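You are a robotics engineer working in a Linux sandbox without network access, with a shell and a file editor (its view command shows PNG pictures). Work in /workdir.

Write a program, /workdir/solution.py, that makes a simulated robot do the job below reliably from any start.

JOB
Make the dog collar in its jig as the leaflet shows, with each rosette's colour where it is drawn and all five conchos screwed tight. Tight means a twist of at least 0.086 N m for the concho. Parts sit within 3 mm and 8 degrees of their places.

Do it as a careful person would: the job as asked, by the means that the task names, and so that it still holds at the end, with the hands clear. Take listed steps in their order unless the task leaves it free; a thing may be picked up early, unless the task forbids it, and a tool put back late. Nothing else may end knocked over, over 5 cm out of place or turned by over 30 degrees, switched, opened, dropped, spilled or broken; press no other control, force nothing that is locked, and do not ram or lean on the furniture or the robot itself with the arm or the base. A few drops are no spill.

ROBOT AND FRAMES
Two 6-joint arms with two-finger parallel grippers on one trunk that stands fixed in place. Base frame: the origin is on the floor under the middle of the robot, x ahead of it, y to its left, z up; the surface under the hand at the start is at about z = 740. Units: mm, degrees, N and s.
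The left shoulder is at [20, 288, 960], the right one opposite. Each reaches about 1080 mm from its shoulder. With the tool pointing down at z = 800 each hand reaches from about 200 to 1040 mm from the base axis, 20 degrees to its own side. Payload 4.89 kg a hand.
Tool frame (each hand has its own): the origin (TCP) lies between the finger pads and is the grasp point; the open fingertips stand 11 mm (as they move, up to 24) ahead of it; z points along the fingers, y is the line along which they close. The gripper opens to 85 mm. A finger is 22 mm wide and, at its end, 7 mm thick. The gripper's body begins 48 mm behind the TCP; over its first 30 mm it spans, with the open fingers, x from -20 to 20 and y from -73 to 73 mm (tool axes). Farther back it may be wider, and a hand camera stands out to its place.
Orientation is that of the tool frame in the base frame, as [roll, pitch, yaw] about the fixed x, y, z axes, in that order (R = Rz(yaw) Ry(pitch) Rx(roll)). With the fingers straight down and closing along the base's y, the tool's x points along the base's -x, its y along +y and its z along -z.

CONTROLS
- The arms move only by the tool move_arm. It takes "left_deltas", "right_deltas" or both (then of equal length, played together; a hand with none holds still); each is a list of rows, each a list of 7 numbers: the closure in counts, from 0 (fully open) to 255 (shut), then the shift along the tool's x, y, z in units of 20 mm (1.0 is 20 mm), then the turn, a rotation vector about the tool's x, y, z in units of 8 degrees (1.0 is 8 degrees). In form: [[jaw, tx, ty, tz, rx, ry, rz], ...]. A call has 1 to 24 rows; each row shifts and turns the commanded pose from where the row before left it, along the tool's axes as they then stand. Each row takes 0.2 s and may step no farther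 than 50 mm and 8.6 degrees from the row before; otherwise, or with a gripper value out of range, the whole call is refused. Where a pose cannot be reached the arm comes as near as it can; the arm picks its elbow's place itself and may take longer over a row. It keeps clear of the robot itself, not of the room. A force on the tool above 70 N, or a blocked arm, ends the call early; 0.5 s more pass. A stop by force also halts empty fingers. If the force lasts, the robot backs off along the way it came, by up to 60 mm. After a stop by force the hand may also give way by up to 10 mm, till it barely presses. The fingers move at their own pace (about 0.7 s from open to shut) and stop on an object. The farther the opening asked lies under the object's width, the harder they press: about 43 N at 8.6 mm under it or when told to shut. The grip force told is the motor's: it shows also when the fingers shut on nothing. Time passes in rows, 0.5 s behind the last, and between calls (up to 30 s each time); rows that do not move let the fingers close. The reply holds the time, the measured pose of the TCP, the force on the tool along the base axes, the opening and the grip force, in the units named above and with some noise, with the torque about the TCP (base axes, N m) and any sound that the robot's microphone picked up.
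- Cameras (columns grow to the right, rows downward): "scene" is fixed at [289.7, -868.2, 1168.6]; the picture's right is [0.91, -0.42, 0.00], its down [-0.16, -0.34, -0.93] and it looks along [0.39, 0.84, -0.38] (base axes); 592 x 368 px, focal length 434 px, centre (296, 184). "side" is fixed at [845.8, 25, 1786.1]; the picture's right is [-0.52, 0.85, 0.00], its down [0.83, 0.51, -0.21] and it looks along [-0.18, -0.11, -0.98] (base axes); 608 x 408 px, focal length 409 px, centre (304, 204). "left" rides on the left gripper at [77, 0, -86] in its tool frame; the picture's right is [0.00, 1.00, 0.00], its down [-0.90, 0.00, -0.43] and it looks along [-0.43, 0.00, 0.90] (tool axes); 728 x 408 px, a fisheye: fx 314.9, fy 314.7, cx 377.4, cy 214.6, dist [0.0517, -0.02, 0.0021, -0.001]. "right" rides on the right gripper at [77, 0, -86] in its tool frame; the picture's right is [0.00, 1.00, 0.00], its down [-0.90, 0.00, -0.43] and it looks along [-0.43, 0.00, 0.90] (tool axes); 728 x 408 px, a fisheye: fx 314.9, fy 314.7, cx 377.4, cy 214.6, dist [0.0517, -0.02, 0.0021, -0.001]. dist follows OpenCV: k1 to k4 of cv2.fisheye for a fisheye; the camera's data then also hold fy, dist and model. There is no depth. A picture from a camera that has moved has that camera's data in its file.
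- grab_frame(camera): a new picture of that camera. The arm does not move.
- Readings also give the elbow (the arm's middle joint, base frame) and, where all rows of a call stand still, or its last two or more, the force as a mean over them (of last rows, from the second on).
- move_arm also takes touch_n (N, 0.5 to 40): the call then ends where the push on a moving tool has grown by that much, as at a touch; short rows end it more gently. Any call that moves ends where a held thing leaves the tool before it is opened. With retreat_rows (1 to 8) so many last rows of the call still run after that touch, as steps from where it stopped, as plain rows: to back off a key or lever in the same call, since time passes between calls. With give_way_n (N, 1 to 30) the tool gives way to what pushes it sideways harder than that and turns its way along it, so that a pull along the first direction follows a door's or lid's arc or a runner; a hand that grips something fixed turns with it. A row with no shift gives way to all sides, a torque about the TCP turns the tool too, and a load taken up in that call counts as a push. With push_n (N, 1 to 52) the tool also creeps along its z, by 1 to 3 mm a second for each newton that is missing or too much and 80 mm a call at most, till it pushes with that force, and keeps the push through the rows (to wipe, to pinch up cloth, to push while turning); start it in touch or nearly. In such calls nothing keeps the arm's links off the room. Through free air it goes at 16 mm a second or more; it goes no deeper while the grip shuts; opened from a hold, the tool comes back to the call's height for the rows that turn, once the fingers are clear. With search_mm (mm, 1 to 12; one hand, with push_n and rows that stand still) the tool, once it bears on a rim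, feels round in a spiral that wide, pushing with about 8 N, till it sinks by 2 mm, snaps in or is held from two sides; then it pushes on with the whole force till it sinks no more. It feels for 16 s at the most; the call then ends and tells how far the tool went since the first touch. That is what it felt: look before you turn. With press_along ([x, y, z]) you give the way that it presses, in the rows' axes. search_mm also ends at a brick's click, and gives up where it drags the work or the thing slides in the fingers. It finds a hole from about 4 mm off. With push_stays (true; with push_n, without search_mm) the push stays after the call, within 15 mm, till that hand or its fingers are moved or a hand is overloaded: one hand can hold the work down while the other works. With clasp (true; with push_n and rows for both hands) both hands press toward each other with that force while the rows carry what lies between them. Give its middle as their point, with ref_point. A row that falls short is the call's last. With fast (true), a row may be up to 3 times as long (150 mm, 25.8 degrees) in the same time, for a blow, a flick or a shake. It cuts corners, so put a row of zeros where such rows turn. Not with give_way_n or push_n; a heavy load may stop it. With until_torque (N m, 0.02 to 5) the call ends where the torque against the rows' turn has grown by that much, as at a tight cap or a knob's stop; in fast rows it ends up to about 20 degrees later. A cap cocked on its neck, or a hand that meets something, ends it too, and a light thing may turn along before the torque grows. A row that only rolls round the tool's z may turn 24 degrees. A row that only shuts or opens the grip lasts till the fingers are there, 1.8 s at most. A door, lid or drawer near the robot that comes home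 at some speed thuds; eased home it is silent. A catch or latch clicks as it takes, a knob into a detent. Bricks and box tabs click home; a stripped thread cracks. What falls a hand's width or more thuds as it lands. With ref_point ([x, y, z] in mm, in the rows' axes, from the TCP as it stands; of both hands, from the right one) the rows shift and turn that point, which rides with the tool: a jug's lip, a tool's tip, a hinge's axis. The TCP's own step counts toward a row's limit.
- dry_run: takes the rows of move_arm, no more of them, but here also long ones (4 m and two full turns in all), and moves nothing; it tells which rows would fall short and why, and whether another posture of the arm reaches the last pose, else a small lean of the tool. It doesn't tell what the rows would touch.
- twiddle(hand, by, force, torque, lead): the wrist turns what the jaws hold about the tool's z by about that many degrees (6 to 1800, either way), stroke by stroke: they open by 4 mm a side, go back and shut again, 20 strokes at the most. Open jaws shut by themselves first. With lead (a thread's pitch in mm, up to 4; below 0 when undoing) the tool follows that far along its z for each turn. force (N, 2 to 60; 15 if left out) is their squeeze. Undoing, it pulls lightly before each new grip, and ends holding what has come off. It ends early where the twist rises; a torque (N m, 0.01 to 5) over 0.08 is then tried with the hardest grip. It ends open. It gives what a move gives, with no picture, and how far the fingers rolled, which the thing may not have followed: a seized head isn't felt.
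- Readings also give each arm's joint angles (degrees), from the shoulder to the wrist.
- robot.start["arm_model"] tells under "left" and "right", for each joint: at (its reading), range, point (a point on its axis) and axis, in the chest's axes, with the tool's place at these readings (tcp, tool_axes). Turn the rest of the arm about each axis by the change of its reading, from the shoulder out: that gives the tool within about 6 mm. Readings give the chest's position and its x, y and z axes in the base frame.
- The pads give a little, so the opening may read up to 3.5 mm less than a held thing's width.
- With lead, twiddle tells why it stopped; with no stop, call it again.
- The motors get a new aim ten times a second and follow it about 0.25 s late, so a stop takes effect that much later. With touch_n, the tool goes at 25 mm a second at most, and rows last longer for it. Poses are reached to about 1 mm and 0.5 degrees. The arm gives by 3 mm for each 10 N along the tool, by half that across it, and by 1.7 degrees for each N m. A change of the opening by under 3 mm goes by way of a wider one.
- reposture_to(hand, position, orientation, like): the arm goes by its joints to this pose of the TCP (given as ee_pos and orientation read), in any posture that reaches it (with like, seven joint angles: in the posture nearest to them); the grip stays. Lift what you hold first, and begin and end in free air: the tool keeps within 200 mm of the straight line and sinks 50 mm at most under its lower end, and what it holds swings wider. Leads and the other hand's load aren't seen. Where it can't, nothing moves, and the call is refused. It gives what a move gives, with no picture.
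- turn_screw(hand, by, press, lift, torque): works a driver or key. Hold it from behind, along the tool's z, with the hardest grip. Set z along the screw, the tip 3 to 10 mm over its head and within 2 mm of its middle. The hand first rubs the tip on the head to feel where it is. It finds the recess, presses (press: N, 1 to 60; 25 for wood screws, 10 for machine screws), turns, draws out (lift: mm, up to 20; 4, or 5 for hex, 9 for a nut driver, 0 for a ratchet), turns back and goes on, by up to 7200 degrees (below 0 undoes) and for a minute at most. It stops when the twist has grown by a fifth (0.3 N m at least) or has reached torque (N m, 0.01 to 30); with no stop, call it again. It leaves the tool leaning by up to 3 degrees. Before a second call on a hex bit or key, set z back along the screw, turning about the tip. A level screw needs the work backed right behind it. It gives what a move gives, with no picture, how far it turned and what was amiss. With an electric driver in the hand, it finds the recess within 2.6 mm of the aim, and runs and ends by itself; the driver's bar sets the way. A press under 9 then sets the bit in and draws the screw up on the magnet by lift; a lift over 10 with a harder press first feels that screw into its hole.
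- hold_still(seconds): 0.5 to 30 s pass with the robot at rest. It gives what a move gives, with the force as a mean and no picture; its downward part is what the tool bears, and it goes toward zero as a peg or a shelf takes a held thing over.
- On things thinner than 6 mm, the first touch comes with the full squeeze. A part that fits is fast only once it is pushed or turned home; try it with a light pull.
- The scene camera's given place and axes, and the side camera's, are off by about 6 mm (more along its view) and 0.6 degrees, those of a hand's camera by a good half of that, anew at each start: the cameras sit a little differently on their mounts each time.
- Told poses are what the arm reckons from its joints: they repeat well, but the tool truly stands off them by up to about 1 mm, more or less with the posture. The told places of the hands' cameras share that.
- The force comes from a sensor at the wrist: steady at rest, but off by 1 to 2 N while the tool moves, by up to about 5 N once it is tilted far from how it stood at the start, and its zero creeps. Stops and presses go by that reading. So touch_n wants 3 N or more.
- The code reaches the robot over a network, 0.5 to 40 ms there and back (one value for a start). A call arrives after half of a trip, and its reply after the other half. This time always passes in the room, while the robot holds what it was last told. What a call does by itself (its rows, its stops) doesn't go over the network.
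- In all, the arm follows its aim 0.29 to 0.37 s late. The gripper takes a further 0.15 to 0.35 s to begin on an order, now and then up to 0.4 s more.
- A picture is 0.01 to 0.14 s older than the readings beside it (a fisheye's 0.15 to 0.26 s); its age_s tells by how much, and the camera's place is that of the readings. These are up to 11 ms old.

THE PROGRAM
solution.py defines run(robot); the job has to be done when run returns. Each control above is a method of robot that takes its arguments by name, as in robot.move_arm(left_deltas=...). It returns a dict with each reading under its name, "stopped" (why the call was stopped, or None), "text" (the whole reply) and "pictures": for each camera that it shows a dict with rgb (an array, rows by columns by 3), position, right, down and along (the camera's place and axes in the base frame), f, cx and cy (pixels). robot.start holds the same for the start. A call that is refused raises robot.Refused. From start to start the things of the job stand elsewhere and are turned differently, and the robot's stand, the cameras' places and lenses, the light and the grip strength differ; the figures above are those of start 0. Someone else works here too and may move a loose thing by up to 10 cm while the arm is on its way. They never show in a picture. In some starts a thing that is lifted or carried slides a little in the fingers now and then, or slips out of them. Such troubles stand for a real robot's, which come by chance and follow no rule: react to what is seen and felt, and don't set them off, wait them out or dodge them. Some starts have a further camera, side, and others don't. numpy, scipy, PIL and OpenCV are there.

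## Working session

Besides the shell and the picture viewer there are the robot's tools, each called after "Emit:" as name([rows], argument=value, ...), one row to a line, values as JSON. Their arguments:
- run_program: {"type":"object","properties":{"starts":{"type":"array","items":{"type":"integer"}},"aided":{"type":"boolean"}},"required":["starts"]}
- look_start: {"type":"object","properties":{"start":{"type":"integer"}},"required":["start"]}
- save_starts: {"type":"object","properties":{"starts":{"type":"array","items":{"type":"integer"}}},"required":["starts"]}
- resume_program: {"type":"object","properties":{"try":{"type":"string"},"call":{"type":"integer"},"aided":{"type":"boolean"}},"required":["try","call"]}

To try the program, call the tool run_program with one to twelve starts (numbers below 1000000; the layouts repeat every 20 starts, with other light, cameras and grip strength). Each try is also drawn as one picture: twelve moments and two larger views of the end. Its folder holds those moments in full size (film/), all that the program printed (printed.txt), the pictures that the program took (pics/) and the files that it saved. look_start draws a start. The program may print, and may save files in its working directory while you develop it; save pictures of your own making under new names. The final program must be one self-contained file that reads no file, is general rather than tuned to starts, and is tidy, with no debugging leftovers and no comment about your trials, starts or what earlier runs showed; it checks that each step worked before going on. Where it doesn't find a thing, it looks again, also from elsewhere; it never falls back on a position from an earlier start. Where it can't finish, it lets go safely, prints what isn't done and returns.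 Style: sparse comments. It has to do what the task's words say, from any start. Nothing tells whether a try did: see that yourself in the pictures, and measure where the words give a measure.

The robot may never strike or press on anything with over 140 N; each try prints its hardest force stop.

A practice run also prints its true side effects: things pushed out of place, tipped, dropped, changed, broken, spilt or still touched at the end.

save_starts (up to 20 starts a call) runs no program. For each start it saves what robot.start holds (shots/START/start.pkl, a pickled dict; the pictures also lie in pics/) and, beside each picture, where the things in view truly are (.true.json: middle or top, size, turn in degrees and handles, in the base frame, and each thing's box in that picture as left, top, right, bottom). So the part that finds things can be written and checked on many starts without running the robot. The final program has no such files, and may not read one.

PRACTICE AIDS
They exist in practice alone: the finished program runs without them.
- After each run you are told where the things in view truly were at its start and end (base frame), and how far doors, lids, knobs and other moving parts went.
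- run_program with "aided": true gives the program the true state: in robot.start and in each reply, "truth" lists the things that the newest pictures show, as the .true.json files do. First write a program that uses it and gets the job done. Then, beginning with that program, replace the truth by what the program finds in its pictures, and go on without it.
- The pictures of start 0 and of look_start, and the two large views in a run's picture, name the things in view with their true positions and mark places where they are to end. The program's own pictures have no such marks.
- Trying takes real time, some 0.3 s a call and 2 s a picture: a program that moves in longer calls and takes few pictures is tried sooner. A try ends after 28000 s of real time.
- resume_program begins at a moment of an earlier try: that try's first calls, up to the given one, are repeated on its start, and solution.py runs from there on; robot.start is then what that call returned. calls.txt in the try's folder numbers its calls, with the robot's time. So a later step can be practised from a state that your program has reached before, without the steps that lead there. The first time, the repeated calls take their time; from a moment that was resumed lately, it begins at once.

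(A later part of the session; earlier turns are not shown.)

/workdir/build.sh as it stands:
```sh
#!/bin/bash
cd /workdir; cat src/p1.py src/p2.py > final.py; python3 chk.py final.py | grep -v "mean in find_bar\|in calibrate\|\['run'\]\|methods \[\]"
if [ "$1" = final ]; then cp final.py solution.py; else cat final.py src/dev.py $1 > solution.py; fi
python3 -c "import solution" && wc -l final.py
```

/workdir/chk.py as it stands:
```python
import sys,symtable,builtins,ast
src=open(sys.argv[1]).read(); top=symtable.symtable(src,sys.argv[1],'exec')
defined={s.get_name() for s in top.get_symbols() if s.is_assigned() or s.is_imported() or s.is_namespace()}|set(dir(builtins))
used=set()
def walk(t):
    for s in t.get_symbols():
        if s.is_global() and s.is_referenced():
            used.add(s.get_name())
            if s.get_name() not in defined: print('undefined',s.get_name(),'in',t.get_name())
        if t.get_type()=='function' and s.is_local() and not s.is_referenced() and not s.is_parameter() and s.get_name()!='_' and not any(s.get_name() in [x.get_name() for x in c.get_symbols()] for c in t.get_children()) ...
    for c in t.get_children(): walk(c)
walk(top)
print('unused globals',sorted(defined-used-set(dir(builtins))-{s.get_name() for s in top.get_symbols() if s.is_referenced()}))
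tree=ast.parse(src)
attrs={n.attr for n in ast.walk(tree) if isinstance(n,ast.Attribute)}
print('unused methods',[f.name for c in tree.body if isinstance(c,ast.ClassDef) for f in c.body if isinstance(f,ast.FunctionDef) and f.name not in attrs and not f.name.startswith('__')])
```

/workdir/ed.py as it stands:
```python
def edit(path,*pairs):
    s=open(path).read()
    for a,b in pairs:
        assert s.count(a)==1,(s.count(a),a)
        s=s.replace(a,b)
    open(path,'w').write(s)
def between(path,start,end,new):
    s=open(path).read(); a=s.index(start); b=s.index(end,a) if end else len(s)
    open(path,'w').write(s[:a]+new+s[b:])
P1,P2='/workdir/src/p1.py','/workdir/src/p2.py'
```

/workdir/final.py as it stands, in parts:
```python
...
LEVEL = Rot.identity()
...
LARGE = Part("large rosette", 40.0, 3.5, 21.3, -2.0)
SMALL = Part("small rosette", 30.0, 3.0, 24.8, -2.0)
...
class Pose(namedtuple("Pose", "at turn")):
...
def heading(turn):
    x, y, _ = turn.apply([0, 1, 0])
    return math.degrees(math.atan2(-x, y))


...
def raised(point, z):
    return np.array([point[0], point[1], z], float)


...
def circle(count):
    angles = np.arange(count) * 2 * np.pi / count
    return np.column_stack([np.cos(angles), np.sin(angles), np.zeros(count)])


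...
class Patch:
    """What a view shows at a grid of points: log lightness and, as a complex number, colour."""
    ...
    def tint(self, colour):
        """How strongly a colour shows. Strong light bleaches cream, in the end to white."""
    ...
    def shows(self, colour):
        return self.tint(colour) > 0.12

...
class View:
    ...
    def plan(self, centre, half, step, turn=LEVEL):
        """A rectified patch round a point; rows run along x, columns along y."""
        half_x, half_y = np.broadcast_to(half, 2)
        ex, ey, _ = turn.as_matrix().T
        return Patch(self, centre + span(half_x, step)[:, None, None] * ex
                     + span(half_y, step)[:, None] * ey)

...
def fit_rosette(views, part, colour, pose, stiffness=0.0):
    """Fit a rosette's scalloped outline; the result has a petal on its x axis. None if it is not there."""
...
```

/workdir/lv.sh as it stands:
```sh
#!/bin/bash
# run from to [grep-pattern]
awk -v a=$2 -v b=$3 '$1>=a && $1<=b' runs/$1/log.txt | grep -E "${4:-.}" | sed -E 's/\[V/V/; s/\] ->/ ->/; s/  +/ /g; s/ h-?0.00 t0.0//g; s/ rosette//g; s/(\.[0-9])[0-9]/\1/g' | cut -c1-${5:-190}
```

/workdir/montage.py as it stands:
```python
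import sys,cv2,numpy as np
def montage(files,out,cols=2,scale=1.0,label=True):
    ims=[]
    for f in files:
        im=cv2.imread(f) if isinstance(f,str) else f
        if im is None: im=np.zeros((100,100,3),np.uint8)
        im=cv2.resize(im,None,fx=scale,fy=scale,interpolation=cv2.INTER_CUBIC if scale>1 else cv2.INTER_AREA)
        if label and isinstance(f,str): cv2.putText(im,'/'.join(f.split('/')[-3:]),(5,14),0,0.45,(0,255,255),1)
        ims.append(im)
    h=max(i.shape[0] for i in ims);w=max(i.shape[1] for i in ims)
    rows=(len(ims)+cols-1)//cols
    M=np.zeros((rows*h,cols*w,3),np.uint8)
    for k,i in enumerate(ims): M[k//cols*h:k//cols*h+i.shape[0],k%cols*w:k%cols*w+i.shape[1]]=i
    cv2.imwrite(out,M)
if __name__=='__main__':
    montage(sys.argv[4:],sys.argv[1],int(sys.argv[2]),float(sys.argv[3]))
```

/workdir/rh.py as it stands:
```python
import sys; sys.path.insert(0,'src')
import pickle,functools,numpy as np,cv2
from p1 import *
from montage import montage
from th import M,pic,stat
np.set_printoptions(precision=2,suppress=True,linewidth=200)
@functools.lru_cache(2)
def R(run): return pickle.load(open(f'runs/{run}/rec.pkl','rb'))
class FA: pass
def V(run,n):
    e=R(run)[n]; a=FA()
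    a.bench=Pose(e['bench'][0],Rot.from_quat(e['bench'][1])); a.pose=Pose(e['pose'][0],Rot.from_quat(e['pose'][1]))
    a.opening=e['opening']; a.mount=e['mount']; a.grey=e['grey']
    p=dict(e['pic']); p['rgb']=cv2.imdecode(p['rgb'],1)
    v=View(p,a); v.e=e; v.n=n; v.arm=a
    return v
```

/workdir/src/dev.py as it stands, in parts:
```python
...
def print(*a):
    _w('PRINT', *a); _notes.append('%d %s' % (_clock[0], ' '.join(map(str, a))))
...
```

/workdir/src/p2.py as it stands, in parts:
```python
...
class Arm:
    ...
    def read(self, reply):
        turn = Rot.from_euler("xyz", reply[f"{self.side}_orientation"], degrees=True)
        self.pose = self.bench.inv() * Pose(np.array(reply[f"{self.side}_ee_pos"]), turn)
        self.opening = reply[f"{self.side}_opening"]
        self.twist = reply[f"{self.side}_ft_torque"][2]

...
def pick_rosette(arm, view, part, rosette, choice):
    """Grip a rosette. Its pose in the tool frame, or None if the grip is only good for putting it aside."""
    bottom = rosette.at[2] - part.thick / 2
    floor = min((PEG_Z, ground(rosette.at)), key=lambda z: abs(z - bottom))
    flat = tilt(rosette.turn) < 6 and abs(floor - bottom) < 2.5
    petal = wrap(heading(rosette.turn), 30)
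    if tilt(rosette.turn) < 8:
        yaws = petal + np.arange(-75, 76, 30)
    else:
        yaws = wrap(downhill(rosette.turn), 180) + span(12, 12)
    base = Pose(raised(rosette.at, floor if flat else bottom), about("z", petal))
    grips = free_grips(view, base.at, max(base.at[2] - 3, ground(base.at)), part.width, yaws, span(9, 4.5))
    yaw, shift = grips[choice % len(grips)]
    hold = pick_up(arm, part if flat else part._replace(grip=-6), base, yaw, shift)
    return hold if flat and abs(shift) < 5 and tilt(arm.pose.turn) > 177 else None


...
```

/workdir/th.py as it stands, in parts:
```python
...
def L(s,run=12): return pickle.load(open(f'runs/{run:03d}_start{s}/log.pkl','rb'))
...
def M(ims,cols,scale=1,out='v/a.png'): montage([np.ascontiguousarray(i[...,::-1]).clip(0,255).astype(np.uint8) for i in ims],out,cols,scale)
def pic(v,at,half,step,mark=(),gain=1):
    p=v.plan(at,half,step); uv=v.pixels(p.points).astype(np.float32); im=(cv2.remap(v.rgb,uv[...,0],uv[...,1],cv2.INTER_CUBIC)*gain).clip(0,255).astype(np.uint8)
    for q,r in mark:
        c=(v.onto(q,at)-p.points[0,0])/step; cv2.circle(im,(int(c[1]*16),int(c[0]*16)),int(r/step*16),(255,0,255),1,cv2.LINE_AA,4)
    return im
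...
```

```bash
cd /workdir; cat > st3.py <<'EOF'
from rh import *
import re,glob,sys
for d in sorted(glob.glob(f'runs/{sys.argv[1]}_*')):
    run=d[5:]; L=open(d+'/log.txt').read().split('\n'); out=[]; held=None
    for i,l in enumerate(L):
        if 'fit_rosette' in l:
            h=re.search(r'-> P.* h(\S+) t',l); held=float(h[1]) if h else np.nan
        m=re.search(r'rosette_seated \[\w+ (\w+) rosette (\w+) (\S+)\] -> True',l)
        if not m: continue
        n,p=[re.search(r'find_post \[V(\d+) .*-> \[(.*)\]',x).groups() for x in L[i-4:i] if 'find_post' in x][-1]
        part=LARGE if m[1]=='large' else SMALL; p=np.array(p.split(),float)
        r=fit_rosette([V(run,int(n))],part,m[2],Pose(raised(p,part.seat+part.thick/2),LEVEL),3.0)
        out.append('%s%s:%s'%(m[1][0],m[2][0],'None' if r is None else '%.0f'%heading(r.turn))+('(%.0f)'%held if not abs(held)<4 else ''))
    print(run[-3:],' '.join(out))
EOF
python3 st3.py 031
```

```text
311 lc:1 lt:2 lc:-2(12) lt:-2 lc:1 st:-1 sr:-1 sr:0 sr:-0 st:0
312 lc:4 lt:1 lc:1 lt:1 lc:1 st:4 sr:1 sr:1 sr:2 st:-2
313 lc:1 lt:2 lc:1 lt:1 lc:1 st:-1 sr:-1 sr:-9 sr:-2 st:1
314 lc:0 lt:2 lc:-1 lt:1 lc:-1 st:-2 sr:2 sr:-0 sr:-1 st:-1
315 lc:-0 lt:-1(14) lc:2(7) lt:7 lc:3 st:-1 sr:3 sr:-2(10) sr:2 st:-3Traceback (most recent call last):
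  File "/workdir/st3.py", line 10, in <module>
    n,p=[re.search(r'find_post \[V(\d+) .*-> \[(.*)\]',x).groups() for x in L[i-4:i] if 'find_post' in x][-1]
        ~~~~~~~~~~~~~~~~~~~~~~~~~~~~~~~~~~~~~~~~~~~~~~~~~~~~~~~~~~~~~~~~~~~~~~~~~~~~~~~~~~~~~~~~~~~~~~~~~^^^^
IndexError: list index out of range
```

```bash
cd /workdir; sed -i 's/L\[i-4:i\]/L[i-14:i]/' st3.py; python3 st3.py 031 | tail -7; ./lv.sh 031_start313 490 560 "add_rosette|fit_ros|settle|lower|closed" 140 | head -24
```

```text
316 lc:-0 lt:1 lc:-2 lt:-2 lc:1 st:-2 sr:1 sr:2 sr:-0 st:-1
317 lc:-0 lt:2 lc:-1 lt:-1 lc:1 st:-2 sr:2(5) sr:-1 sr:8 st:2
318 lc:-1(13) lt:-1 lc:1 lt:8 lc:-0 st:1 sr:3 sr:1 sr:2 st:-0(-14)
319 lc:2 lt:0 lc:-3 lt:2 lc:1 st:4 sr:-1 sr:-1 sr:-2(-10) st:4
320 lc:1 lt:0 lc:-2 lt:1 lc:1 st:-13 sr:0(13) sr:-12 sr:2 st:2(-12)
321 lc:-1 lt:1 lc:0 lt:2 lc:1 st:-1 sr:-1 sr:0 sr:1 st:1
322 lc:4 lt:2 lc:2 lt:2 lc:1 st:-2(9) sr:2 sr:3 sr:2 st:-4(-6)
 493.0 lower True 30.6 P([114.8, -330.1, 30.5] h14.5 t0.1) 40.0
 495.2 closed 28.8
 499.0 fit_rosette [V61] small red P([74.0, -36.3, 49.1] h-0.0 t0.3) 3.0 -> P([73.8, -36.7, 49.1] h0.0 t2.0)
 504.7 settle [0.2 0. 0.1] 0.2
 506.5 lower True 49.5 P([0.8, -56.0, 49.1] h15.0 t0.2) 28.8
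 516.5 lower True 59.2 P([0.3, -56.6, 58.8] h-0.1 t0.2) 0.0
 517.5 add_rosette [. small red -56.0 0 -> None
 517.5 > add_rosette [. small red 0.0 0]
 534.9 lower True 30.6 P([-29.6, 260.0, 30.4] h14.9 t0.1) 40.0
 537.0 closed 28.8
 540.5 fit_rosette [V65] small red P([73.3, 19.8, 49.1] h-0.1 t0.0) 3.0 -> P([73.1, 19.9, 49.1] h0.3 t2.2)
 544.1 settle [-0. -0.2 0.1] -0.0
 545.9 lower True 49.5 P([1.3, -0.0, 48.8] h14.6 t0.1) 28.0
 556.2 lower True 59.2 P([0.7, -0.1, 58.9] h-0.2 t0.1) 0.0
 557.0 add_rosette [. small red 0.0 0 -> None
 557.0 > add_rosette [. small red 56.0 0]
```

```bash
cd /workdir; python3 - <<'EOF'
from ed import *
edit(P2,
('''        yaws = petal + np.arange(-75, 76, 30)
''','''        yaws = petal + np.outer((-1, 1), np.arange(22.5, 90, 15)).ravel()
'''))
EOF
./build.sh; cp src/p1.py src/p1_033.py; cp src/p2.py src/p2_033.py
```

```text
unused local profiles in fit_strip
unused local widened in find_post_row
1285 final.py
```

Emit:
run_program(starts=[323,324,325,326,327,328,329,330,331,332,333,334])

```text
start 323: the program ran to its end; ended at 1228 s after 868 calls; force stops 0; side effects: none; picture: runs/033_start323/film.png
truly, at the start (base frame, mm): face strap middle [670.0, 105.0, 764.0], turned -90.0 degrees; inlay strip middle [730.0, 105.0, 763.0], turned -90.0 degrees; large rosette middle [700.0, 435.0, 763.0], turned -90.0 degrees; large rosette middle [625.0, -155.0, 763.0], turned -90.0 degrees; large rosette middle [555.0, 435.0, 763.0], turned -90.0 degrees; large rosette middle [625.0, -225.0, 763.0], turned -90.0 degrees; large rosette middle [625.0, 365.0, 763.0], turned -90.0 degrees; small rosette middle [555.0, -155.0, 762.0], turned -90.0 degrees; small rosette middle [555.0, 365.0, 762.0], turned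 -90.0 degrees; small rosette middle [700.0, -225.0, 762.0], turned -90.0 degrees; small rosette middle [625.0, 435.0, 762.0], turned -90.0 degrees; small rosette middle [555.0, -225.0, 762.0], turned -90.0 degrees; concho middle [486.0, 271.0, 745.0], turned -110.0 degrees; concho middle [494.0, 384.0, 745.0], turned 24.0 degrees; concho middle [791.0, 298.0, 745.0], turned -122.0 degrees; concho middle [830.0, -189.0, 745.0], turned 179.0 degrees
truly, at the end (base frame, mm): face strap middle [585.0, 106.0, 770.0], turned -90.0 degrees; inlay strip middle [585.0, 106.0, 772.0], turned -90.0 degrees; large rosette middle [585.0, 218.0, 775.0], turned -90.0 degrees; large rosette middle [585.0, 161.0, 775.0], turned -91.0 degrees; large rosette middle [585.0, -7.0, 775.0], turned -90.0 degrees; large rosette middle [586.0, 49.0, 775.0], turned -90.0 degrees; large rosette middle [586.0, 105.0, 775.0], turned -91.0 degrees; small rosette middle [585.0, 217.0, 778.0], turned -88.0 degrees; small rosette middle [585.0, 106.0, 778.0], turned -91.0 degrees; small rosette middle [586.0, 49.0, 778.0], turned -90.0 degrees; small rosette middle [585.0, 161.0, 778.0], turned -93.0 degrees; small rosette middle [585.0, -7.0, 778.0], turned -90.0 degrees; concho middle [585.0, 161.0, 785.0], turned -121.0 degrees; concho middle [585.0, 105.0, 785.0], turned 10.0 degrees; concho middle [585.0, 217.0, 785.0], turned -131.0 degrees; concho middle [585.0, -7.0, 785.0], turned 165.0 degrees
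1228 The collar is made.

start 324: the program ran to its end; ended at 4386 s after 3146 calls; force stops 0; side effects: none; picture: runs/033_start324/film.png
truly, at the start (base frame, mm): face strap middle [620.0, 55.0, 764.0], turned -90.0 degrees; inlay strip middle [680.0, 55.0, 763.0], turned -90.0 degrees; large rosette middle [650.0, 385.0, 763.0], turned -90.0 degrees; large rosette middle [575.0, -205.0, 763.0], turned -90.0 degrees; large rosette middle [505.0, 385.0, 763.0], turned -90.0 degrees; large rosette middle [575.0, -275.0, 763.0], turned -90.0 degrees; large rosette middle [575.0, 315.0, 763.0], turned -90.0 degrees; small rosette middle [505.0, -205.0, 762.0], turned -90.0 degrees; small rosette middle [505.0, 315.0, 762.0], turned -90.0 degrees; small rosette middle [650.0, -275.0, 762.0], turned -90.0 degrees; small rosette middle [575.0, 385.0, 762.0], turned -90.0 degrees; small rosette middle [505.0, -275.0, 762.0], turned -90.0 degrees; concho middle [410.0, 188.0, 745.0], turned -51.0 degrees; concho middle [739.0, 358.0, 745.0], turned -117.0 degrees; concho middle [684.0, 432.0, 751.0], turned -11.0 degrees; concho middle [626.0, -210.0, 757.0], turned -161.0 degrees
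truly, at the end (base frame, mm): face strap middle [535.0, 56.0, 770.0], turned -90.0 degrees; inlay strip middle [535.0, 55.0, 772.0], turned -90.0 degrees; large rosette middle [536.0, 167.0, 775.0], turned -91.0 degrees; large rosette middle [535.0, 111.0, 775.0], turned -89.0 degrees; large rosette middle [535.0, -56.0, 775.0], turned -90.0 degrees; large rosette middle [535.0, -1.0, 775.0], turned -90.0 degrees; large rosette middle [536.0, 55.0, 775.0], turned -90.0 degrees; small rosette middle [535.0, 167.0, 778.0], turned -90.0 degrees; small rosette middle [536.0, 56.0, 778.0], turned -93.0 degrees; small rosette middle [535.0, -1.0, 778.0], turned -91.0 degrees; small rosette middle [535.0, 111.0, 778.0], turned -89.0 degrees; small rosette middle [536.0, -56.0, 778.0], turned -93.0 degrees; concho middle [535.0, 112.0, 785.0], turned -70.0 degrees; concho middle [909.0, 299.0, 745.0], turned -113.0 degrees; concho middle [535.0, 168.0, 785.0], turned -32.0 degrees; concho middle [535.0, 0.0, 785.0], turned -171.0 degrees
1014 concho 3: the fingers found no room beside the concho | 1310 concho 4: it slipped out | 1870 concho 5: no loose concho was found | 2237 concho 5: no loose concho was found | 2519 concho 5: no loose concho was found | 2869 concho 5: no loose concho was found | 3227 concho 5: no loose concho was found | 3578 concho 5: no loose concho was found | 3950 concho 5: no loose concho was found | 4377 concho 5: no loose concho was found | 4386 Not done: concho 5

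start 325: the program ran to its end; ended at 1330 s after 958 calls; force stops 0; side effects: none; picture: runs/033_start325/film.png
truly, at the start (base frame, mm): face strap middle [620.0, -45.0, 764.0], turned -90.0 degrees; inlay strip middle [680.0, -45.0, 763.0], turned -90.0 degrees; large rosette middle [650.0, 285.0, 763.0], turned -90.0 degrees; large rosette middle [575.0, -305.0, 763.0], turned -90.0 degrees; large rosette middle [505.0, 285.0, 763.0], turned -90.0 degrees; large rosette middle [575.0, -375.0, 763.0], turned -90.0 degrees; large rosette middle [575.0, 215.0, 763.0], turned -90.0 degrees; small rosette middle [505.0, -305.0, 762.0], turned -90.0 degrees; small rosette middle [505.0, 215.0, 762.0], turned -90.0 degrees; small rosette middle [650.0, -375.0, 762.0], turned -90.0 degrees; small rosette middle [575.0, 285.0, 762.0], turned -90.0 degrees; small rosette middle [505.0, -375.0, 762.0], turned -90.0 degrees; concho middle [484.0, 96.0, 757.0], turned -43.0 degrees; concho middle [490.0, -67.0, 757.0], turned -63.0 degrees; concho middle [577.0, -161.0, 757.0], turned -96.0 degrees; concho middle [749.0, -154.0, 745.0], turned -166.0 degrees
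truly, at the end (base frame, mm): face strap middle [536.0, -45.0, 770.0], turned -90.0 degrees; inlay strip middle [536.0, -45.0, 772.0], turned -90.0 degrees; large rosette middle [536.0, 67.0, 775.0], turned -86.0 degrees; large rosette middle [536.0, 11.0, 775.0], turned -88.0 degrees; large rosette middle [536.0, -157.0, 775.0], turned -90.0 degrees; large rosette middle [536.0, -101.0, 775.0], turned -90.0 degrees; large rosette middle [535.0, -45.0, 775.0], turned -89.0 degrees; small rosette middle [536.0, 67.0, 778.0], turned -86.0 degrees; small rosette middle [535.0, -45.0, 778.0], turned -89.0 degrees; small rosette middle [536.0, -101.0, 778.0], turned -90.0 degrees; small rosette middle [536.0, 11.0, 778.0], turned -90.0 degrees; small rosette middle [536.0, -157.0, 778.0], turned -90.0 degrees; concho middle [536.0, 67.0, 785.0], turned -50.0 degrees; concho middle [536.0, 11.0, 785.0], turned -80.0 degrees; concho middle [536.0, -45.0, 785.0], turned -119.0 degrees; concho middle [535.0, -101.0, 785.0], turned 180.0 degrees
947 concho 3: it slipped out | 1329 The collar is made.

start 326: the program ran to its end; ended at 1153 s after 853 calls; force stops 0; side effects: none; picture: runs/033_start326/film.png
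truly, at the start (base frame, mm): face strap middle [570.0, -45.0, 764.0], turned -90.0 degrees; inlay strip middle [630.0, -45.0, 763.0], turned -90.0 degrees; large rosette middle [600.0, 285.0, 763.0], turned -90.0 degrees; large rosette middle [525.0, -305.0, 763.0], turned -90.0 degrees; large rosette middle [455.0, 285.0, 763.0], turned -90.0 degrees; large rosette middle [525.0, -375.0, 763.0], turned -90.0 degrees; large rosette middle [525.0, 215.0, 763.0], turned -90.0 degrees; small rosette middle [455.0, -305.0, 762.0], turned -90.0 degrees; small rosette middle [455.0, 215.0, 762.0], turned -90.0 degrees; small rosette middle [600.0, -375.0, 762.0], turned -90.0 degrees; small rosette middle [525.0, 285.0, 762.0], turned -90.0 degrees; small rosette middle [455.0, -375.0, 762.0], turned -90.0 degrees; concho middle [396.0, 87.0, 745.0], turned -76.0 degrees; concho middle [388.0, -77.0, 745.0], turned 53.0 degrees; concho middle [645.0, 201.0, 757.0], turned -41.0 degrees; concho middle [567.0, -254.0, 757.0], turned 166.0 degrees
truly, at the end (base frame, mm): face strap middle [485.0, -43.0, 770.0], turned -90.0 degrees; inlay strip middle [485.0, -43.0, 772.0], turned -90.0 degrees; large rosette middle [485.0, 69.0, 775.0], turned -90.0 degrees; large rosette middle [486.0, 13.0, 775.0], turned -89.0 degrees; large rosette middle [484.0, -155.0, 775.0], turned -90.0 degrees; large rosette middle [485.0, -99.0, 775.0], turned -88.0 degrees; large rosette middle [485.0, -44.0, 775.0], turned -89.0 degrees; small rosette middle [485.0, 69.0, 778.0], turned -90.0 degrees; small rosette middle [484.0, -43.0, 778.0], turned -88.0 degrees; small rosette middle [485.0, -99.0, 778.0], turned -88.0 degrees; small rosette middle [485.0, 13.0, 778.0], turned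 -89.0 degrees; small rosette middle [484.0, -155.0, 778.0], turned -90.0 degrees; concho middle [485.0, 13.0, 785.0], turned -88.0 degrees; concho middle [485.0, -43.0, 785.0], turned 38.0 degrees; concho middle [485.0, 69.0, 785.0], turned -57.0 degrees; concho middle [485.0, -155.0, 785.0], turned 148.0 degrees
1152 The collar is made.

start 327: the program ran to its end; ended at 1233 s after 867 calls; force stops 0; side effects: none; picture: runs/033_start327/film.png
truly, at the start (base frame, mm): face strap middle [520.0, 155.0, 764.0], turned -90.0 degrees; inlay strip middle [580.0, 155.0, 763.0], turned -90.0 degrees; large rosette middle [550.0, 485.0, 763.0], turned -90.0 degrees; large rosette middle [475.0, -105.0, 763.0], turned -90.0 degrees; large rosette middle [405.0, 485.0, 763.0], turned -90.0 degrees; large rosette middle [475.0, -175.0, 763.0], turned -90.0 degrees; large rosette middle [475.0, 415.0, 763.0], turned -90.0 degrees; small rosette middle [405.0, -105.0, 762.0], turned -90.0 degrees; small rosette middle [405.0, 415.0, 762.0], turned -90.0 degrees; small rosette middle [550.0, -175.0, 762.0], turned -90.0 degrees; small rosette middle [475.0, 485.0, 762.0], turned -90.0 degrees; small rosette middle [405.0, -175.0, 762.0], turned -90.0 degrees; concho middle [667.0, 401.0, 745.0], turned 167.0 degrees; concho middle [605.0, 404.0, 757.0], turned 156.0 degrees; concho middle [481.0, 363.0, 757.0], turned -19.0 degrees; concho middle [388.0, 177.0, 757.0], turned 114.0 degrees
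truly, at the end (base frame, mm): face strap middle [435.0, 157.0, 770.0], turned -90.0 degrees; inlay strip middle [435.0, 157.0, 772.0], turned -90.0 degrees; large rosette middle [435.0, 269.0, 775.0], turned -91.0 degrees; large rosette middle [435.0, 212.0, 775.0], turned -90.0 degrees; large rosette middle [435.0, 44.0, 775.0], turned -91.0 degrees; large rosette middle [434.0, 100.0, 775.0], turned -90.0 degrees; large rosette middle [435.0, 157.0, 775.0], turned -90.0 degrees; small rosette middle [435.0, 269.0, 778.0], turned -91.0 degrees; small rosette middle [435.0, 157.0, 778.0], turned -90.0 degrees; small rosette middle [434.0, 100.0, 778.0], turned -91.0 degrees; small rosette middle [435.0, 212.0, 778.0], turned -90.0 degrees; small rosette middle [435.0, 44.0, 778.0], turned -91.0 degrees; concho middle [435.0, 156.0, 785.0], turned 151.0 degrees; concho middle [435.0, 268.0, 785.0], turned 146.0 degrees; concho middle [435.0, 212.0, 785.0], turned -36.0 degrees; concho middle [435.0, 100.0, 785.0], turned 103.0 degrees
224 search | 1232 The collar is made.

start 328: the program ran to its end; ended at 1321 s after 933 calls; force stops 0; side effects: none; picture: runs/033_start328/film.png
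truly, at the start (base frame, mm): face strap middle [620.0, 155.0, 764.0], turned -90.0 degrees; inlay strip middle [680.0, 155.0, 763.0], turned -90.0 degrees; large rosette middle [650.0, 485.0, 763.0], turned -90.0 degrees; large rosette middle [575.0, -105.0, 763.0], turned -90.0 degrees; large rosette middle [505.0, 485.0, 763.0], turned -90.0 degrees; large rosette middle [575.0, -175.0, 763.0], turned -90.0 degrees; large rosette middle [575.0, 415.0, 763.0], turned -90.0 degrees; small rosette middle [505.0, -105.0, 762.0], turned -90.0 degrees; small rosette middle [505.0, 415.0, 762.0], turned -90.0 degrees; small rosette middle [650.0, -175.0, 762.0], turned -90.0 degrees; small rosette middle [575.0, 485.0, 762.0], turned -90.0 degrees; small rosette middle [505.0, -175.0, 762.0], turned -90.0 degrees; concho middle [569.0, 542.0, 745.0], turned -171.0 degrees; concho middle [428.0, 192.0, 745.0], turned 14.0 degrees; concho middle [707.0, 490.0, 757.0], turned 32.0 degrees; concho middle [620.0, -94.0, 757.0], turned 86.0 degrees
truly, at the end (base frame, mm): face strap middle [536.0, 155.0, 770.0], turned -90.0 degrees; inlay strip middle [536.0, 155.0, 772.0], turned -90.0 degrees; large rosette middle [535.0, 267.0, 775.0], turned -58.0 degrees; large rosette middle [535.0, 212.0, 775.0], turned -90.0 degrees; large rosette middle [535.0, 43.0, 775.0], turned -90.0 degrees; large rosette middle [535.0, 99.0, 775.0], turned -91.0 degrees; large rosette middle [534.0, 155.0, 775.0], turned -91.0 degrees; small rosette middle [535.0, 44.0, 778.0], turned -91.0 degrees; small rosette middle [534.0, 155.0, 778.0], turned -91.0 degrees; small rosette middle [535.0, 99.0, 778.0], turned -91.0 degrees; small rosette middle [535.0, 212.0, 778.0], turned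 -91.0 degrees; small rosette middle [535.0, 267.0, 778.0], turned -90.0 degrees; concho middle [535.0, 267.0, 785.0], turned -93.0 degrees; concho middle [535.0, 155.0, 785.0], turned -5.0 degrees; concho middle [535.0, 211.0, 785.0], turned 15.0 degrees; concho middle [535.0, 43.0, 785.0], turned 73.0 degrees
440 large rosette 5 (cream): the large rosette has shifted in the fingers | 1321 The collar is made.

start 329: the program ran to its end; ended at 1239 s after 868 calls; force stops 0; side effects: none; picture: runs/033_start329/film.png
truly, at the start (base frame, mm): face strap middle [520.0, 105.0, 764.0], turned -90.0 degrees; inlay strip middle [580.0, 105.0, 763.0], turned -90.0 degrees; large rosette middle [550.0, 435.0, 763.0], turned -90.0 degrees; large rosette middle [475.0, -155.0, 763.0], turned -90.0 degrees; large rosette middle [405.0, 435.0, 763.0], turned -90.0 degrees; large rosette middle [475.0, -225.0, 763.0], turned -90.0 degrees; large rosette middle [475.0, 365.0, 763.0], turned -90.0 degrees; small rosette middle [405.0, -155.0, 762.0], turned -90.0 degrees; small rosette middle [405.0, 365.0, 762.0], turned -90.0 degrees; small rosette middle [550.0, -225.0, 762.0], turned -90.0 degrees; small rosette middle [475.0, 435.0, 762.0], turned -90.0 degrees; small rosette middle [405.0, -225.0, 762.0], turned -90.0 degrees; concho middle [489.0, 306.0, 757.0], turned -33.0 degrees; concho middle [343.0, 419.0, 745.0], turned -21.0 degrees; concho middle [466.0, 519.0, 745.0], turned -112.0 degrees; concho middle [389.0, 109.0, 757.0], turned -176.0 degrees
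truly, at the end (base frame, mm): face strap middle [435.0, 104.0, 770.0], turned -90.0 degrees; inlay strip middle [435.0, 104.0, 772.0], turned -90.0 degrees; large rosette middle [436.0, 216.0, 775.0], turned -91.0 degrees; large rosette middle [435.0, 160.0, 775.0], turned -90.0 degrees; large rosette middle [435.0, -8.0, 775.0], turned -89.0 degrees; large rosette middle [436.0, 48.0, 775.0], turned -86.0 degrees; large rosette middle [435.0, 104.0, 775.0], turned -90.0 degrees; small rosette middle [436.0, 216.0, 778.0], turned -91.0 degrees; small rosette middle [436.0, 104.0, 778.0], turned -89.0 degrees; small rosette middle [436.0, 48.0, 778.0], turned -92.0 degrees; small rosette middle [435.0, 160.0, 778.0], turned -69.0 degrees; small rosette middle [435.0, -8.0, 778.0], turned -92.0 degrees; concho middle [435.0, 216.0, 785.0], turned -50.0 degrees; concho middle [435.0, 48.0, 785.0], turned -37.0 degrees; concho middle [435.0, 160.0, 785.0], turned -131.0 degrees; concho middle [435.0, 104.0, 785.0], turned 169.0 degrees
1239 The collar is made.

start 330: the program ran to its end; ended at 1468 s after 1112 calls; force stops 0; side effects: none; picture: runs/033_start330/film.png
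truly, at the start (base frame, mm): face strap middle [570.0, 55.0, 764.0], turned -90.0 degrees; inlay strip middle [630.0, 55.0, 763.0], turned -90.0 degrees; large rosette middle [600.0, 385.0, 763.0], turned -90.0 degrees; large rosette middle [525.0, -205.0, 763.0], turned -90.0 degrees; large rosette middle [455.0, 385.0, 763.0], turned -90.0 degrees; large rosette middle [525.0, -275.0, 763.0], turned -90.0 degrees; large rosette middle [525.0, 315.0, 763.0], turned -90.0 degrees; small rosette middle [455.0, -205.0, 762.0], turned -90.0 degrees; small rosette middle [455.0, 315.0, 762.0], turned -90.0 degrees; small rosette middle [600.0, -275.0, 762.0], turned -90.0 degrees; small rosette middle [525.0, 385.0, 762.0], turned -90.0 degrees; small rosette middle [455.0, -275.0, 762.0], turned -90.0 degrees; concho middle [691.0, 110.0, 745.0], turned -70.0 degrees; concho middle [364.0, -46.0, 745.0], turned 153.0 degrees; concho middle [708.0, 258.0, 745.0], turned 101.0 degrees; concho middle [679.0, -357.0, 745.0], turned 56.0 degrees
truly, at the end (base frame, mm): face strap middle [485.0, 55.0, 770.0], turned -90.0 degrees; inlay strip middle [485.0, 54.0, 772.0], turned -90.0 degrees; large rosette middle [485.0, 167.0, 775.0], turned -90.0 degrees; large rosette middle [485.0, 111.0, 775.0], turned -90.0 degrees; large rosette middle [485.0, -57.0, 775.0], turned -90.0 degrees; large rosette middle [485.0, -2.0, 775.0], turned -92.0 degrees; large rosette middle [485.0, 55.0, 775.0], turned -90.0 degrees; small rosette middle [455.0, -205.0, 762.0], turned -90.0 degrees; small rosette middle [485.0, 55.0, 781.0], turned -92.0 degrees; small rosette middle [484.0, -1.0, 778.0], turned -92.0 degrees; small rosette middle [485.0, 56.0, 778.0], turned -90.0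 degrees; small rosette middle [485.0, -57.0, 778.0], turned -89.0 degrees; concho middle [691.0, 110.0, 745.0], turned -70.0 degrees; concho middle [364.0, -46.0, 745.0], turned 153.0 degrees; concho middle [708.0, 258.0, 745.0], turned 101.0 degrees; concho middle [679.0, -357.0, 745.0], turned 56.0 degrees
588 small rosette 3 (red): the small rosette is not on its post | 782 small rosette 4 (red): no red small rosette was found | 878 small rosette 4 (red): no red small rosette was found | 975 small rosette 4 (red): no red small rosette was found | 1071 small rosette 4 (red): no red small rosette was found | 1168 small rosette 4 (red): no red small rosette was found | 1265 small rosette 4 (red): no red small rosette was found | 1362 small rosette 4 (red): no red small rosette was found | 1459 small rosette 4 (red): no red small rosette was found | 1468 Not done: small rosette 4 (red), small rosette 5 (teal), concho 1, concho 2, concho 3, concho 4, concho 5

start 331: the program ran to its end; ended at 1292 s after 914 calls; force stops 0; side effects: none; picture: runs/033_start331/film.png
truly, at the start (base frame, mm): face strap middle [620.0, 55.0, 764.0], turned -90.0 degrees; inlay strip middle [680.0, 55.0, 763.0], turned -90.0 degrees; large rosette middle [650.0, 385.0, 763.0], turned -90.0 degrees; large rosette middle [575.0, -205.0, 763.0], turned -90.0 degrees; large rosette middle [505.0, 385.0, 763.0], turned -90.0 degrees; large rosette middle [575.0, -275.0, 763.0], turned -90.0 degrees; large rosette middle [575.0, 315.0, 763.0], turned -90.0 degrees; small rosette middle [505.0, -205.0, 762.0], turned -90.0 degrees; small rosette middle [505.0, 315.0, 762.0], turned -90.0 degrees; small rosette middle [650.0, -275.0, 762.0], turned -90.0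 degrees; small rosette middle [575.0, 385.0, 762.0], turned -90.0 degrees; small rosette middle [505.0, -275.0, 762.0], turned -90.0 degrees; concho middle [432.0, 393.0, 745.0], turned 158.0 degrees; concho middle [428.0, 349.0, 745.0], turned -95.0 degrees; concho middle [670.0, 307.0, 757.0], turned -76.0 degrees; concho middle [458.0, -363.0, 745.0], turned 15.0 degrees
truly, at the end (base frame, mm): face strap middle [535.0, 56.0, 770.0], turned -90.0 degrees; inlay strip middle [535.0, 56.0, 772.0], turned -90.0 degrees; large rosette middle [536.0, 168.0, 775.0], turned -91.0 degrees; large rosette middle [535.0, 112.0, 775.0], turned -90.0 degrees; large rosette middle [535.0, -56.0, 775.0], turned -90.0 degrees; large rosette middle [535.0, 0.0, 775.0], turned -90.0 degrees; large rosette middle [535.0, 56.0, 775.0], turned -120.0 degrees; small rosette middle [535.0, -56.0, 778.0], turned -90.0 degrees; small rosette middle [535.0, 56.0, 778.0], turned -90.0 degrees; small rosette middle [535.0, -1.0, 778.0], turned -90.0 degrees; small rosette middle [535.0, 112.0, 778.0], turned -90.0 degrees; small rosette middle [536.0, 168.0, 778.0], turned -91.0 degrees; concho middle [535.0, 112.0, 785.0], turned 142.0 degrees; concho middle [535.0, 56.0, 785.0], turned -103.0 degrees; concho middle [535.0, 168.0, 785.0], turned -90.0 degrees; concho middle [535.0, -56.0, 785.0], turned -35.0 degrees
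357 large rosette 3 (cream): the large rosette has shifted in the fingers | 1292 The collar is made.

start 332: the program ran to its end; ended at 1290 s after 924 calls; force stops 0; side effects: none; picture: runs/033_start332/film.png
truly, at the start (base frame, mm): face strap middle [570.0, 155.0, 764.0], turned -90.0 degrees; inlay strip middle [630.0, 155.0, 763.0], turned -90.0 degrees; large rosette middle [600.0, 485.0, 763.0], turned -90.0 degrees; large rosette middle [525.0, -105.0, 763.0], turned -90.0 degrees; large rosette middle [455.0, 485.0, 763.0], turned -90.0 degrees; large rosette middle [525.0, -175.0, 763.0], turned -90.0 degrees; large rosette middle [525.0, 415.0, 763.0], turned -90.0 degrees; small rosette middle [455.0, -105.0, 762.0], turned -90.0 degrees; small rosette middle [455.0, 415.0, 762.0], turned -90.0 degrees; small rosette middle [600.0, -175.0, 762.0], turned -90.0 degrees; small rosette middle [525.0, 485.0, 762.0], turned -90.0 degrees; small rosette middle [455.0, -175.0, 762.0], turned -90.0 degrees; concho middle [689.0, 241.0, 745.0], turned -28.0 degrees; concho middle [690.0, 418.0, 745.0], turned -33.0 degrees; concho middle [430.0, 108.0, 757.0], turned -88.0 degrees; concho middle [693.0, -42.0, 745.0], turned 103.0 degrees
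truly, at the end (base frame, mm): face strap middle [484.0, 155.0, 770.0], turned -90.0 degrees; inlay strip middle [485.0, 155.0, 772.0], turned -90.0 degrees; large rosette middle [484.0, 155.0, 775.0], turned -91.0 degrees; large rosette middle [485.0, 211.0, 775.0], turned -89.0 degrees; large rosette middle [485.0, 267.0, 775.0], turned -90.0 degrees; large rosette middle [484.0, 99.0, 775.0], turned -90.0 degrees; large rosette middle [484.0, 42.0, 775.0], turned -90.0 degrees; small rosette middle [484.0, 43.0, 778.0], turned -90.0 degrees; small rosette middle [484.0, 155.0, 778.0], turned -87.0 degrees; small rosette middle [484.0, 99.0, 778.0], turned -90.0 degrees; small rosette middle [485.0, 211.0, 778.0], turned -90.0 degrees; small rosette middle [485.0, 267.0, 778.0], turned -91.0 degrees; concho middle [485.0, 211.0, 785.0], turned -43.0 degrees; concho middle [485.0, 267.0, 785.0], turned -47.0 degrees; concho middle [485.0, 155.0, 785.0], turned -101.0 degrees; concho middle [485.0, 43.0, 785.0], turned 90.0 degrees
1289 The collar is made.

start 333: the program ran to its end; ended at 1350 s after 986 calls; force stops 0; side effects: none; picture: runs/033_start333/film.png
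truly, at the start (base frame, mm): face strap middle [520.0, 105.0, 764.0], turned -90.0 degrees; inlay strip middle [580.0, 105.0, 763.0], turned -90.0 degrees; large rosette middle [550.0, 435.0, 763.0], turned -90.0 degrees; large rosette middle [475.0, -155.0, 763.0], turned -90.0 degrees; large rosette middle [405.0, 435.0, 763.0], turned -90.0 degrees; large rosette middle [475.0, -225.0, 763.0], turned -90.0 degrees; large rosette middle [475.0, 365.0, 763.0], turned -90.0 degrees; small rosette middle [405.0, -155.0, 762.0], turned -90.0 degrees; small rosette middle [405.0, 365.0, 762.0], turned -90.0 degrees; small rosette middle [550.0, -225.0, 762.0], turned -90.0 degrees; small rosette middle [475.0, 435.0, 762.0], turned -90.0 degrees; small rosette middle [405.0, -225.0, 762.0], turned -90.0 degrees; concho middle [661.0, 143.0, 745.0], turned 170.0 degrees; concho middle [626.0, 480.0, 745.0], turned 171.0 degrees; concho middle [482.0, 303.0, 757.0], turned -41.0 degrees; concho middle [639.0, 76.0, 745.0], turned -76.0 degrees
truly, at the end (base frame, mm): face strap middle [436.0, 104.0, 770.0], turned -90.0 degrees; inlay strip middle [436.0, 104.0, 772.0], turned -90.0 degrees; large rosette middle [437.0, 216.0, 775.0], turned -59.0 degrees; large rosette middle [436.0, 160.0, 775.0], turned -90.0 degrees; large rosette middle [437.0, -8.0, 775.0], turned -88.0 degrees; large rosette middle [436.0, 48.0, 775.0], turned -91.0 degrees; large rosette middle [436.0, 105.0, 775.0], turned -91.0 degrees; small rosette middle [436.0, -8.0, 778.0], turned -88.0 degrees; small rosette middle [436.0, 48.0, 778.0], turned -91.0 degrees; small rosette middle [437.0, 160.0, 778.0], turned -122.0 degrees; small rosette middle [437.0, 104.0, 778.0], turned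 -91.0 degrees; small rosette middle [437.0, 216.0, 778.0], turned -90.0 degrees; concho middle [436.0, 160.0, 785.0], turned 154.0 degrees; concho middle [436.0, 104.0, 785.0], turned 124.0 degrees; concho middle [436.0, 216.0, 785.0], turned -54.0 degrees; concho middle [436.0, -8.0, 785.0], turned -87.0 degrees
218 search | 443 large rosette 5 (cream): the large rosette has shifted in the fingers | 606 small rosette 2 (red): it slipped out | 1350 The collar is made.

start 334: the program ran to its end; ended at 1322 s after 917 calls; force stops 0; side effects: none; picture: runs/033_start334/film.png
truly, at the start (base frame, mm): face strap middle [670.0, -45.0, 764.0], turned -90.0 degrees; inlay strip middle [730.0, -45.0, 763.0], turned -90.0 degrees; large rosette middle [700.0, 285.0, 763.0], turned -90.0 degrees; large rosette middle [625.0, -305.0, 763.0], turned -90.0 degrees; large rosette middle [555.0, 285.0, 763.0], turned -90.0 degrees; large rosette middle [625.0, -375.0, 763.0], turned -90.0 degrees; large rosette middle [625.0, 215.0, 763.0], turned -90.0 degrees; small rosette middle [555.0, -305.0, 762.0], turned -90.0 degrees; small rosette middle [555.0, 215.0, 762.0], turned -90.0 degrees; small rosette middle [700.0, -375.0, 762.0], turned -90.0 degrees; small rosette middle [625.0, 285.0, 762.0], turned -90.0 degrees; small rosette middle [555.0, -375.0, 762.0], turned -90.0 degrees; concho middle [537.0, -47.0, 757.0], turned 41.0 degrees; concho middle [493.0, 234.0, 745.0], turned 174.0 degrees; concho middle [545.0, 81.0, 757.0], turned 86.0 degrees; concho middle [634.0, -466.0, 745.0], turned -60.0 degrees
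truly, at the end (base frame, mm): face strap middle [586.0, -46.0, 770.0], turned -90.0 degrees; inlay strip middle [586.0, -46.0, 772.0], turned -90.0 degrees; large rosette middle [586.0, 66.0, 775.0], turned -90.0 degrees; large rosette middle [586.0, -103.0, 775.0], turned -89.0 degrees; large rosette middle [586.0, -158.0, 775.0], turned -92.0 degrees; large rosette middle [586.0, 10.0, 775.0], turned -91.0 degrees; large rosette middle [586.0, -46.0, 775.0], turned -90.0 degrees; small rosette middle [586.0, 66.0, 778.0], turned -90.0 degrees; small rosette middle [586.0, 10.0, 778.0], turned -92.0 degrees; small rosette middle [586.0, -102.0, 778.0], turned -88.0 degrees; small rosette middle [586.0, -46.0, 778.0], turned -90.0 degrees; small rosette middle [586.0, -158.0, 778.0], turned -90.0 degrees; concho middle [586.0, -102.0, 785.0], turned 3.0 degrees; concho middle [586.0, -46.0, 785.0], turned 154.0 degrees; concho middle [586.0, 66.0, 785.0], turned 48.0 degrees; concho middle [586.0, -158.0, 785.0], turned -76.0 degrees
1037 search | 1321 The collar is made.
```

```bash
cd /workdir; ./lv.sh 033_start330 570 720 "." 150 | grep -v "TEXT\|closed\|leads" | head -34; for s in 328 331 333; do ./lv.sh 033_start$s 0 500 "fit_rosette|shifted|closed" 150 | grep -B2 shifted; done
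```

```text
 573.7 find_post V66 [ 0. 0. 33.2] 4.5 -> [-0.1 -0.3 33.2]
 573.7 fit_rosette [V66] small red P([71.2, -28.9, 48.2] h0.1 t0.1) 3.0 -> P([70.9, -28.7, 48.2] h-0.1 t4.9)
 579.5 settle [-0. 0.2 -0. ] -0.0
 581.4 lower True 50.3 P([-0.0, -0.1, 50.0] h-22.1 t0.2) 27.5
 582.6 thread [left P([0.1, 0.0, 22.3] h-22.0 t0.1) P([-0.1, -0.3, 33.2]) 5.2 2.5 -> True
 588.1 find_post V67 [ 0. 0. 33.2] 5 -> [-0.3 -0.2 33.2]
 588.1_seated [left small red 0.0 -> False
 588.1 PRINT small 3 (red): the small is not on its post
 590.2 > add_rosette [. small red 0.0 1]
 594.1 find_post V68 [ 0. 0. 33.2] 5 -> [-0.3 0.2 33.2]
 594.1_seated [left small red 0.0 -> False
 642.3 locate_rosette [V77 V78] small red [ 7.5 5. 10. ] -> None
 653.2 locate_rosette [V79 V80] small red [-31.5 261.8 10. ] -> P([-30.3, 260.0, 11.0] h0.1 t0.7)
 658.3 lower True 30.6 P([-30.7, 260.3, 30.4] h-22.3 t0.1) 40.0
 661.2 pick_up [left small P([-30.3, 260.0, 9.0] h0.1 t0.0) -22.3 0.0 -> P([-0.4, -0.0, 21.4] h-22.4 t0.1)
 661.2 pick_rosette [left V79 small P([-30.3, 260.0, 11.0] h0.1 t0.7) 0 -> P([-0.4, -0.0, 21.4] h-22.4 t0.1)
 665.1 find_post V81 [ 0. 0. 33.2] 4.5 -> [-0.1 0. 33.2]
 665.1 fit_rosette [V81] small red P([71.4, -29.3, 49.5] h0.1 t0.0) 3.0 -> P([71.0, -28.8, 49.5] h1.7 t4.4)
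 668.9 settle [-0.1 0.3 0.1] -0.0
 670.7 lower True 49.4 P([-0.2, 0.2, 50.4] h-24.1 t0.4) 27.5
 672.0 thread [left P([-0.1, 0.1, 21.4] h-24.0 t0.1) P([-0.1, 0.0, 33.2]) 5.2 2.5 -> True
 677.9 find_post V82 [ 0. 0. 33.2] 5 -> [ 0. 0.1 33.2]
 681.8 lower True 59.2 P([-0.0, 0.5, 58.6] h0.2 t0.1) 0.0
 682.8_seated [left small red 0.0 -> True
 682.8 add_rosette [. small red 0.0 1 -> None
 682.8 > add_rosette [. small red 56.0 0]
 436.6 closed 36.9
 440.1 fit_rosette [V54] large cream P([70.5, 83.4, 51.3] h0.1 t0.0) 3.0 -> P([75.0, 81.3, 51.3] h0.6 t2.6)
 440.1 PRINT large 5 (cream): the large has shifted in the fingers
 353.6 closed 36.8
 357.1 fit_rosette [V44] large cream P([71.1, 28.9, 50.5] h0.2 t0.1) 3.0 -> P([74.2, 30.4, 50.5] h0.1 t3.0)
 357.1 PRINT large 3 (cream): the large has shifted in the fingers
 439.6 closed 36.7
 443.1 fit_rosette [V55] large cream P([71.0, 82.5, 50.8] h0.2 t0.0) 3.0 -> P([74.2, 81.3, 50.8] h0.4 t2.1)
 443.1 PRINT large 5 (cream): the large has shifted in the fingers
```

```bash
cd /workdir; python3 - <<'EOF'
from rh import *
ims=[]
for n in (67,68,82):
    v=V('033_start330',n); at=np.array([0,0,27.8]); ims.append(pic(v,at,24,0.2))
    p=v.plan(at,24,0.2); ims.append(np.dstack([(p.tint('red')*600).clip(0,255)]*2+[p.shows('red')*255.]))
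    rings = circle(24)[:, None] * np.array([0.2, 0.28, 0.36])[:, None] * 30
    print(n,Patch(v,at+rings).shows('red').mean(0), v.grey, fit_rosette([v],SMALL,'red',Pose(np.array([0,0,26.3]),LEVEL),3.0) is not None)
M(ims,6)
EOF
./lv.sh 033_start328 420 441 "locate|pick_up|lower" 170;  ./lv.sh 033_start331 340 358 "locate|pick_up|lower" 170; ./lv.sh 033_start333 420 444 "locate|pick_up|lower" 170
```

```text
67 [0.58 1.   1.  ] (-0.035971381701529026+0.07321023941040039j) True
68 [0.58 1.   1.  ] (-0.03663461748510599+0.07303643226623535j) True
82 [0.58 1.   1.  ] (-0.037222384475171566+0.0727992057800293j) True
 428.3 locate_rosette [V52 V53] large cream [113.9 328.9 10. ] -> P([114.7, 330.6, 11.1] h0.1 t1.4)
 433.5 lower True 29.5 P([114.8, 330.1, 29.1] h-22.1 t0.1) 50.0
 436.6 pick_up [left large P([114.7, 330.6, 9.0] h0.1 t0.0) -22.4 0.0 -> P([0.3, 0.0, 20.1] h-22.2 t0.1)
 345.3 locate_rosette [V42 V43] large cream [ 38.1 259.4 10. ] -> P([39.9, 260.0, 11.9] h-0.2 t3.2)
 350.5 lower True 29.5 P([40.0, 260.2, 29.0] h22.0 t0.0) 50.4
 353.6 pick_up [left large P([39.9, 260.0, 9.0] h-0.2 t0.0) 22.2 0.0 -> P([0.1, -0.0, 20.1] h22.3 t0.0)
 432.3 locate_rosette [V53 V54] large cream [112. 326.7 10. ] -> P([113.9, 331.3, 10.9] h0.2 t1.5)
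 437.4 lower True 29.5 P([114.3, 331.0, 28.8] h-22.2 t0.1) 50.5
 439.6 pick_up [left large P([113.9, 331.3, 9.0] h0.2 t0.0) -22.2 0.0 -> P([0.4, 0.0, 19.8] h-22.5 t0.1)
```

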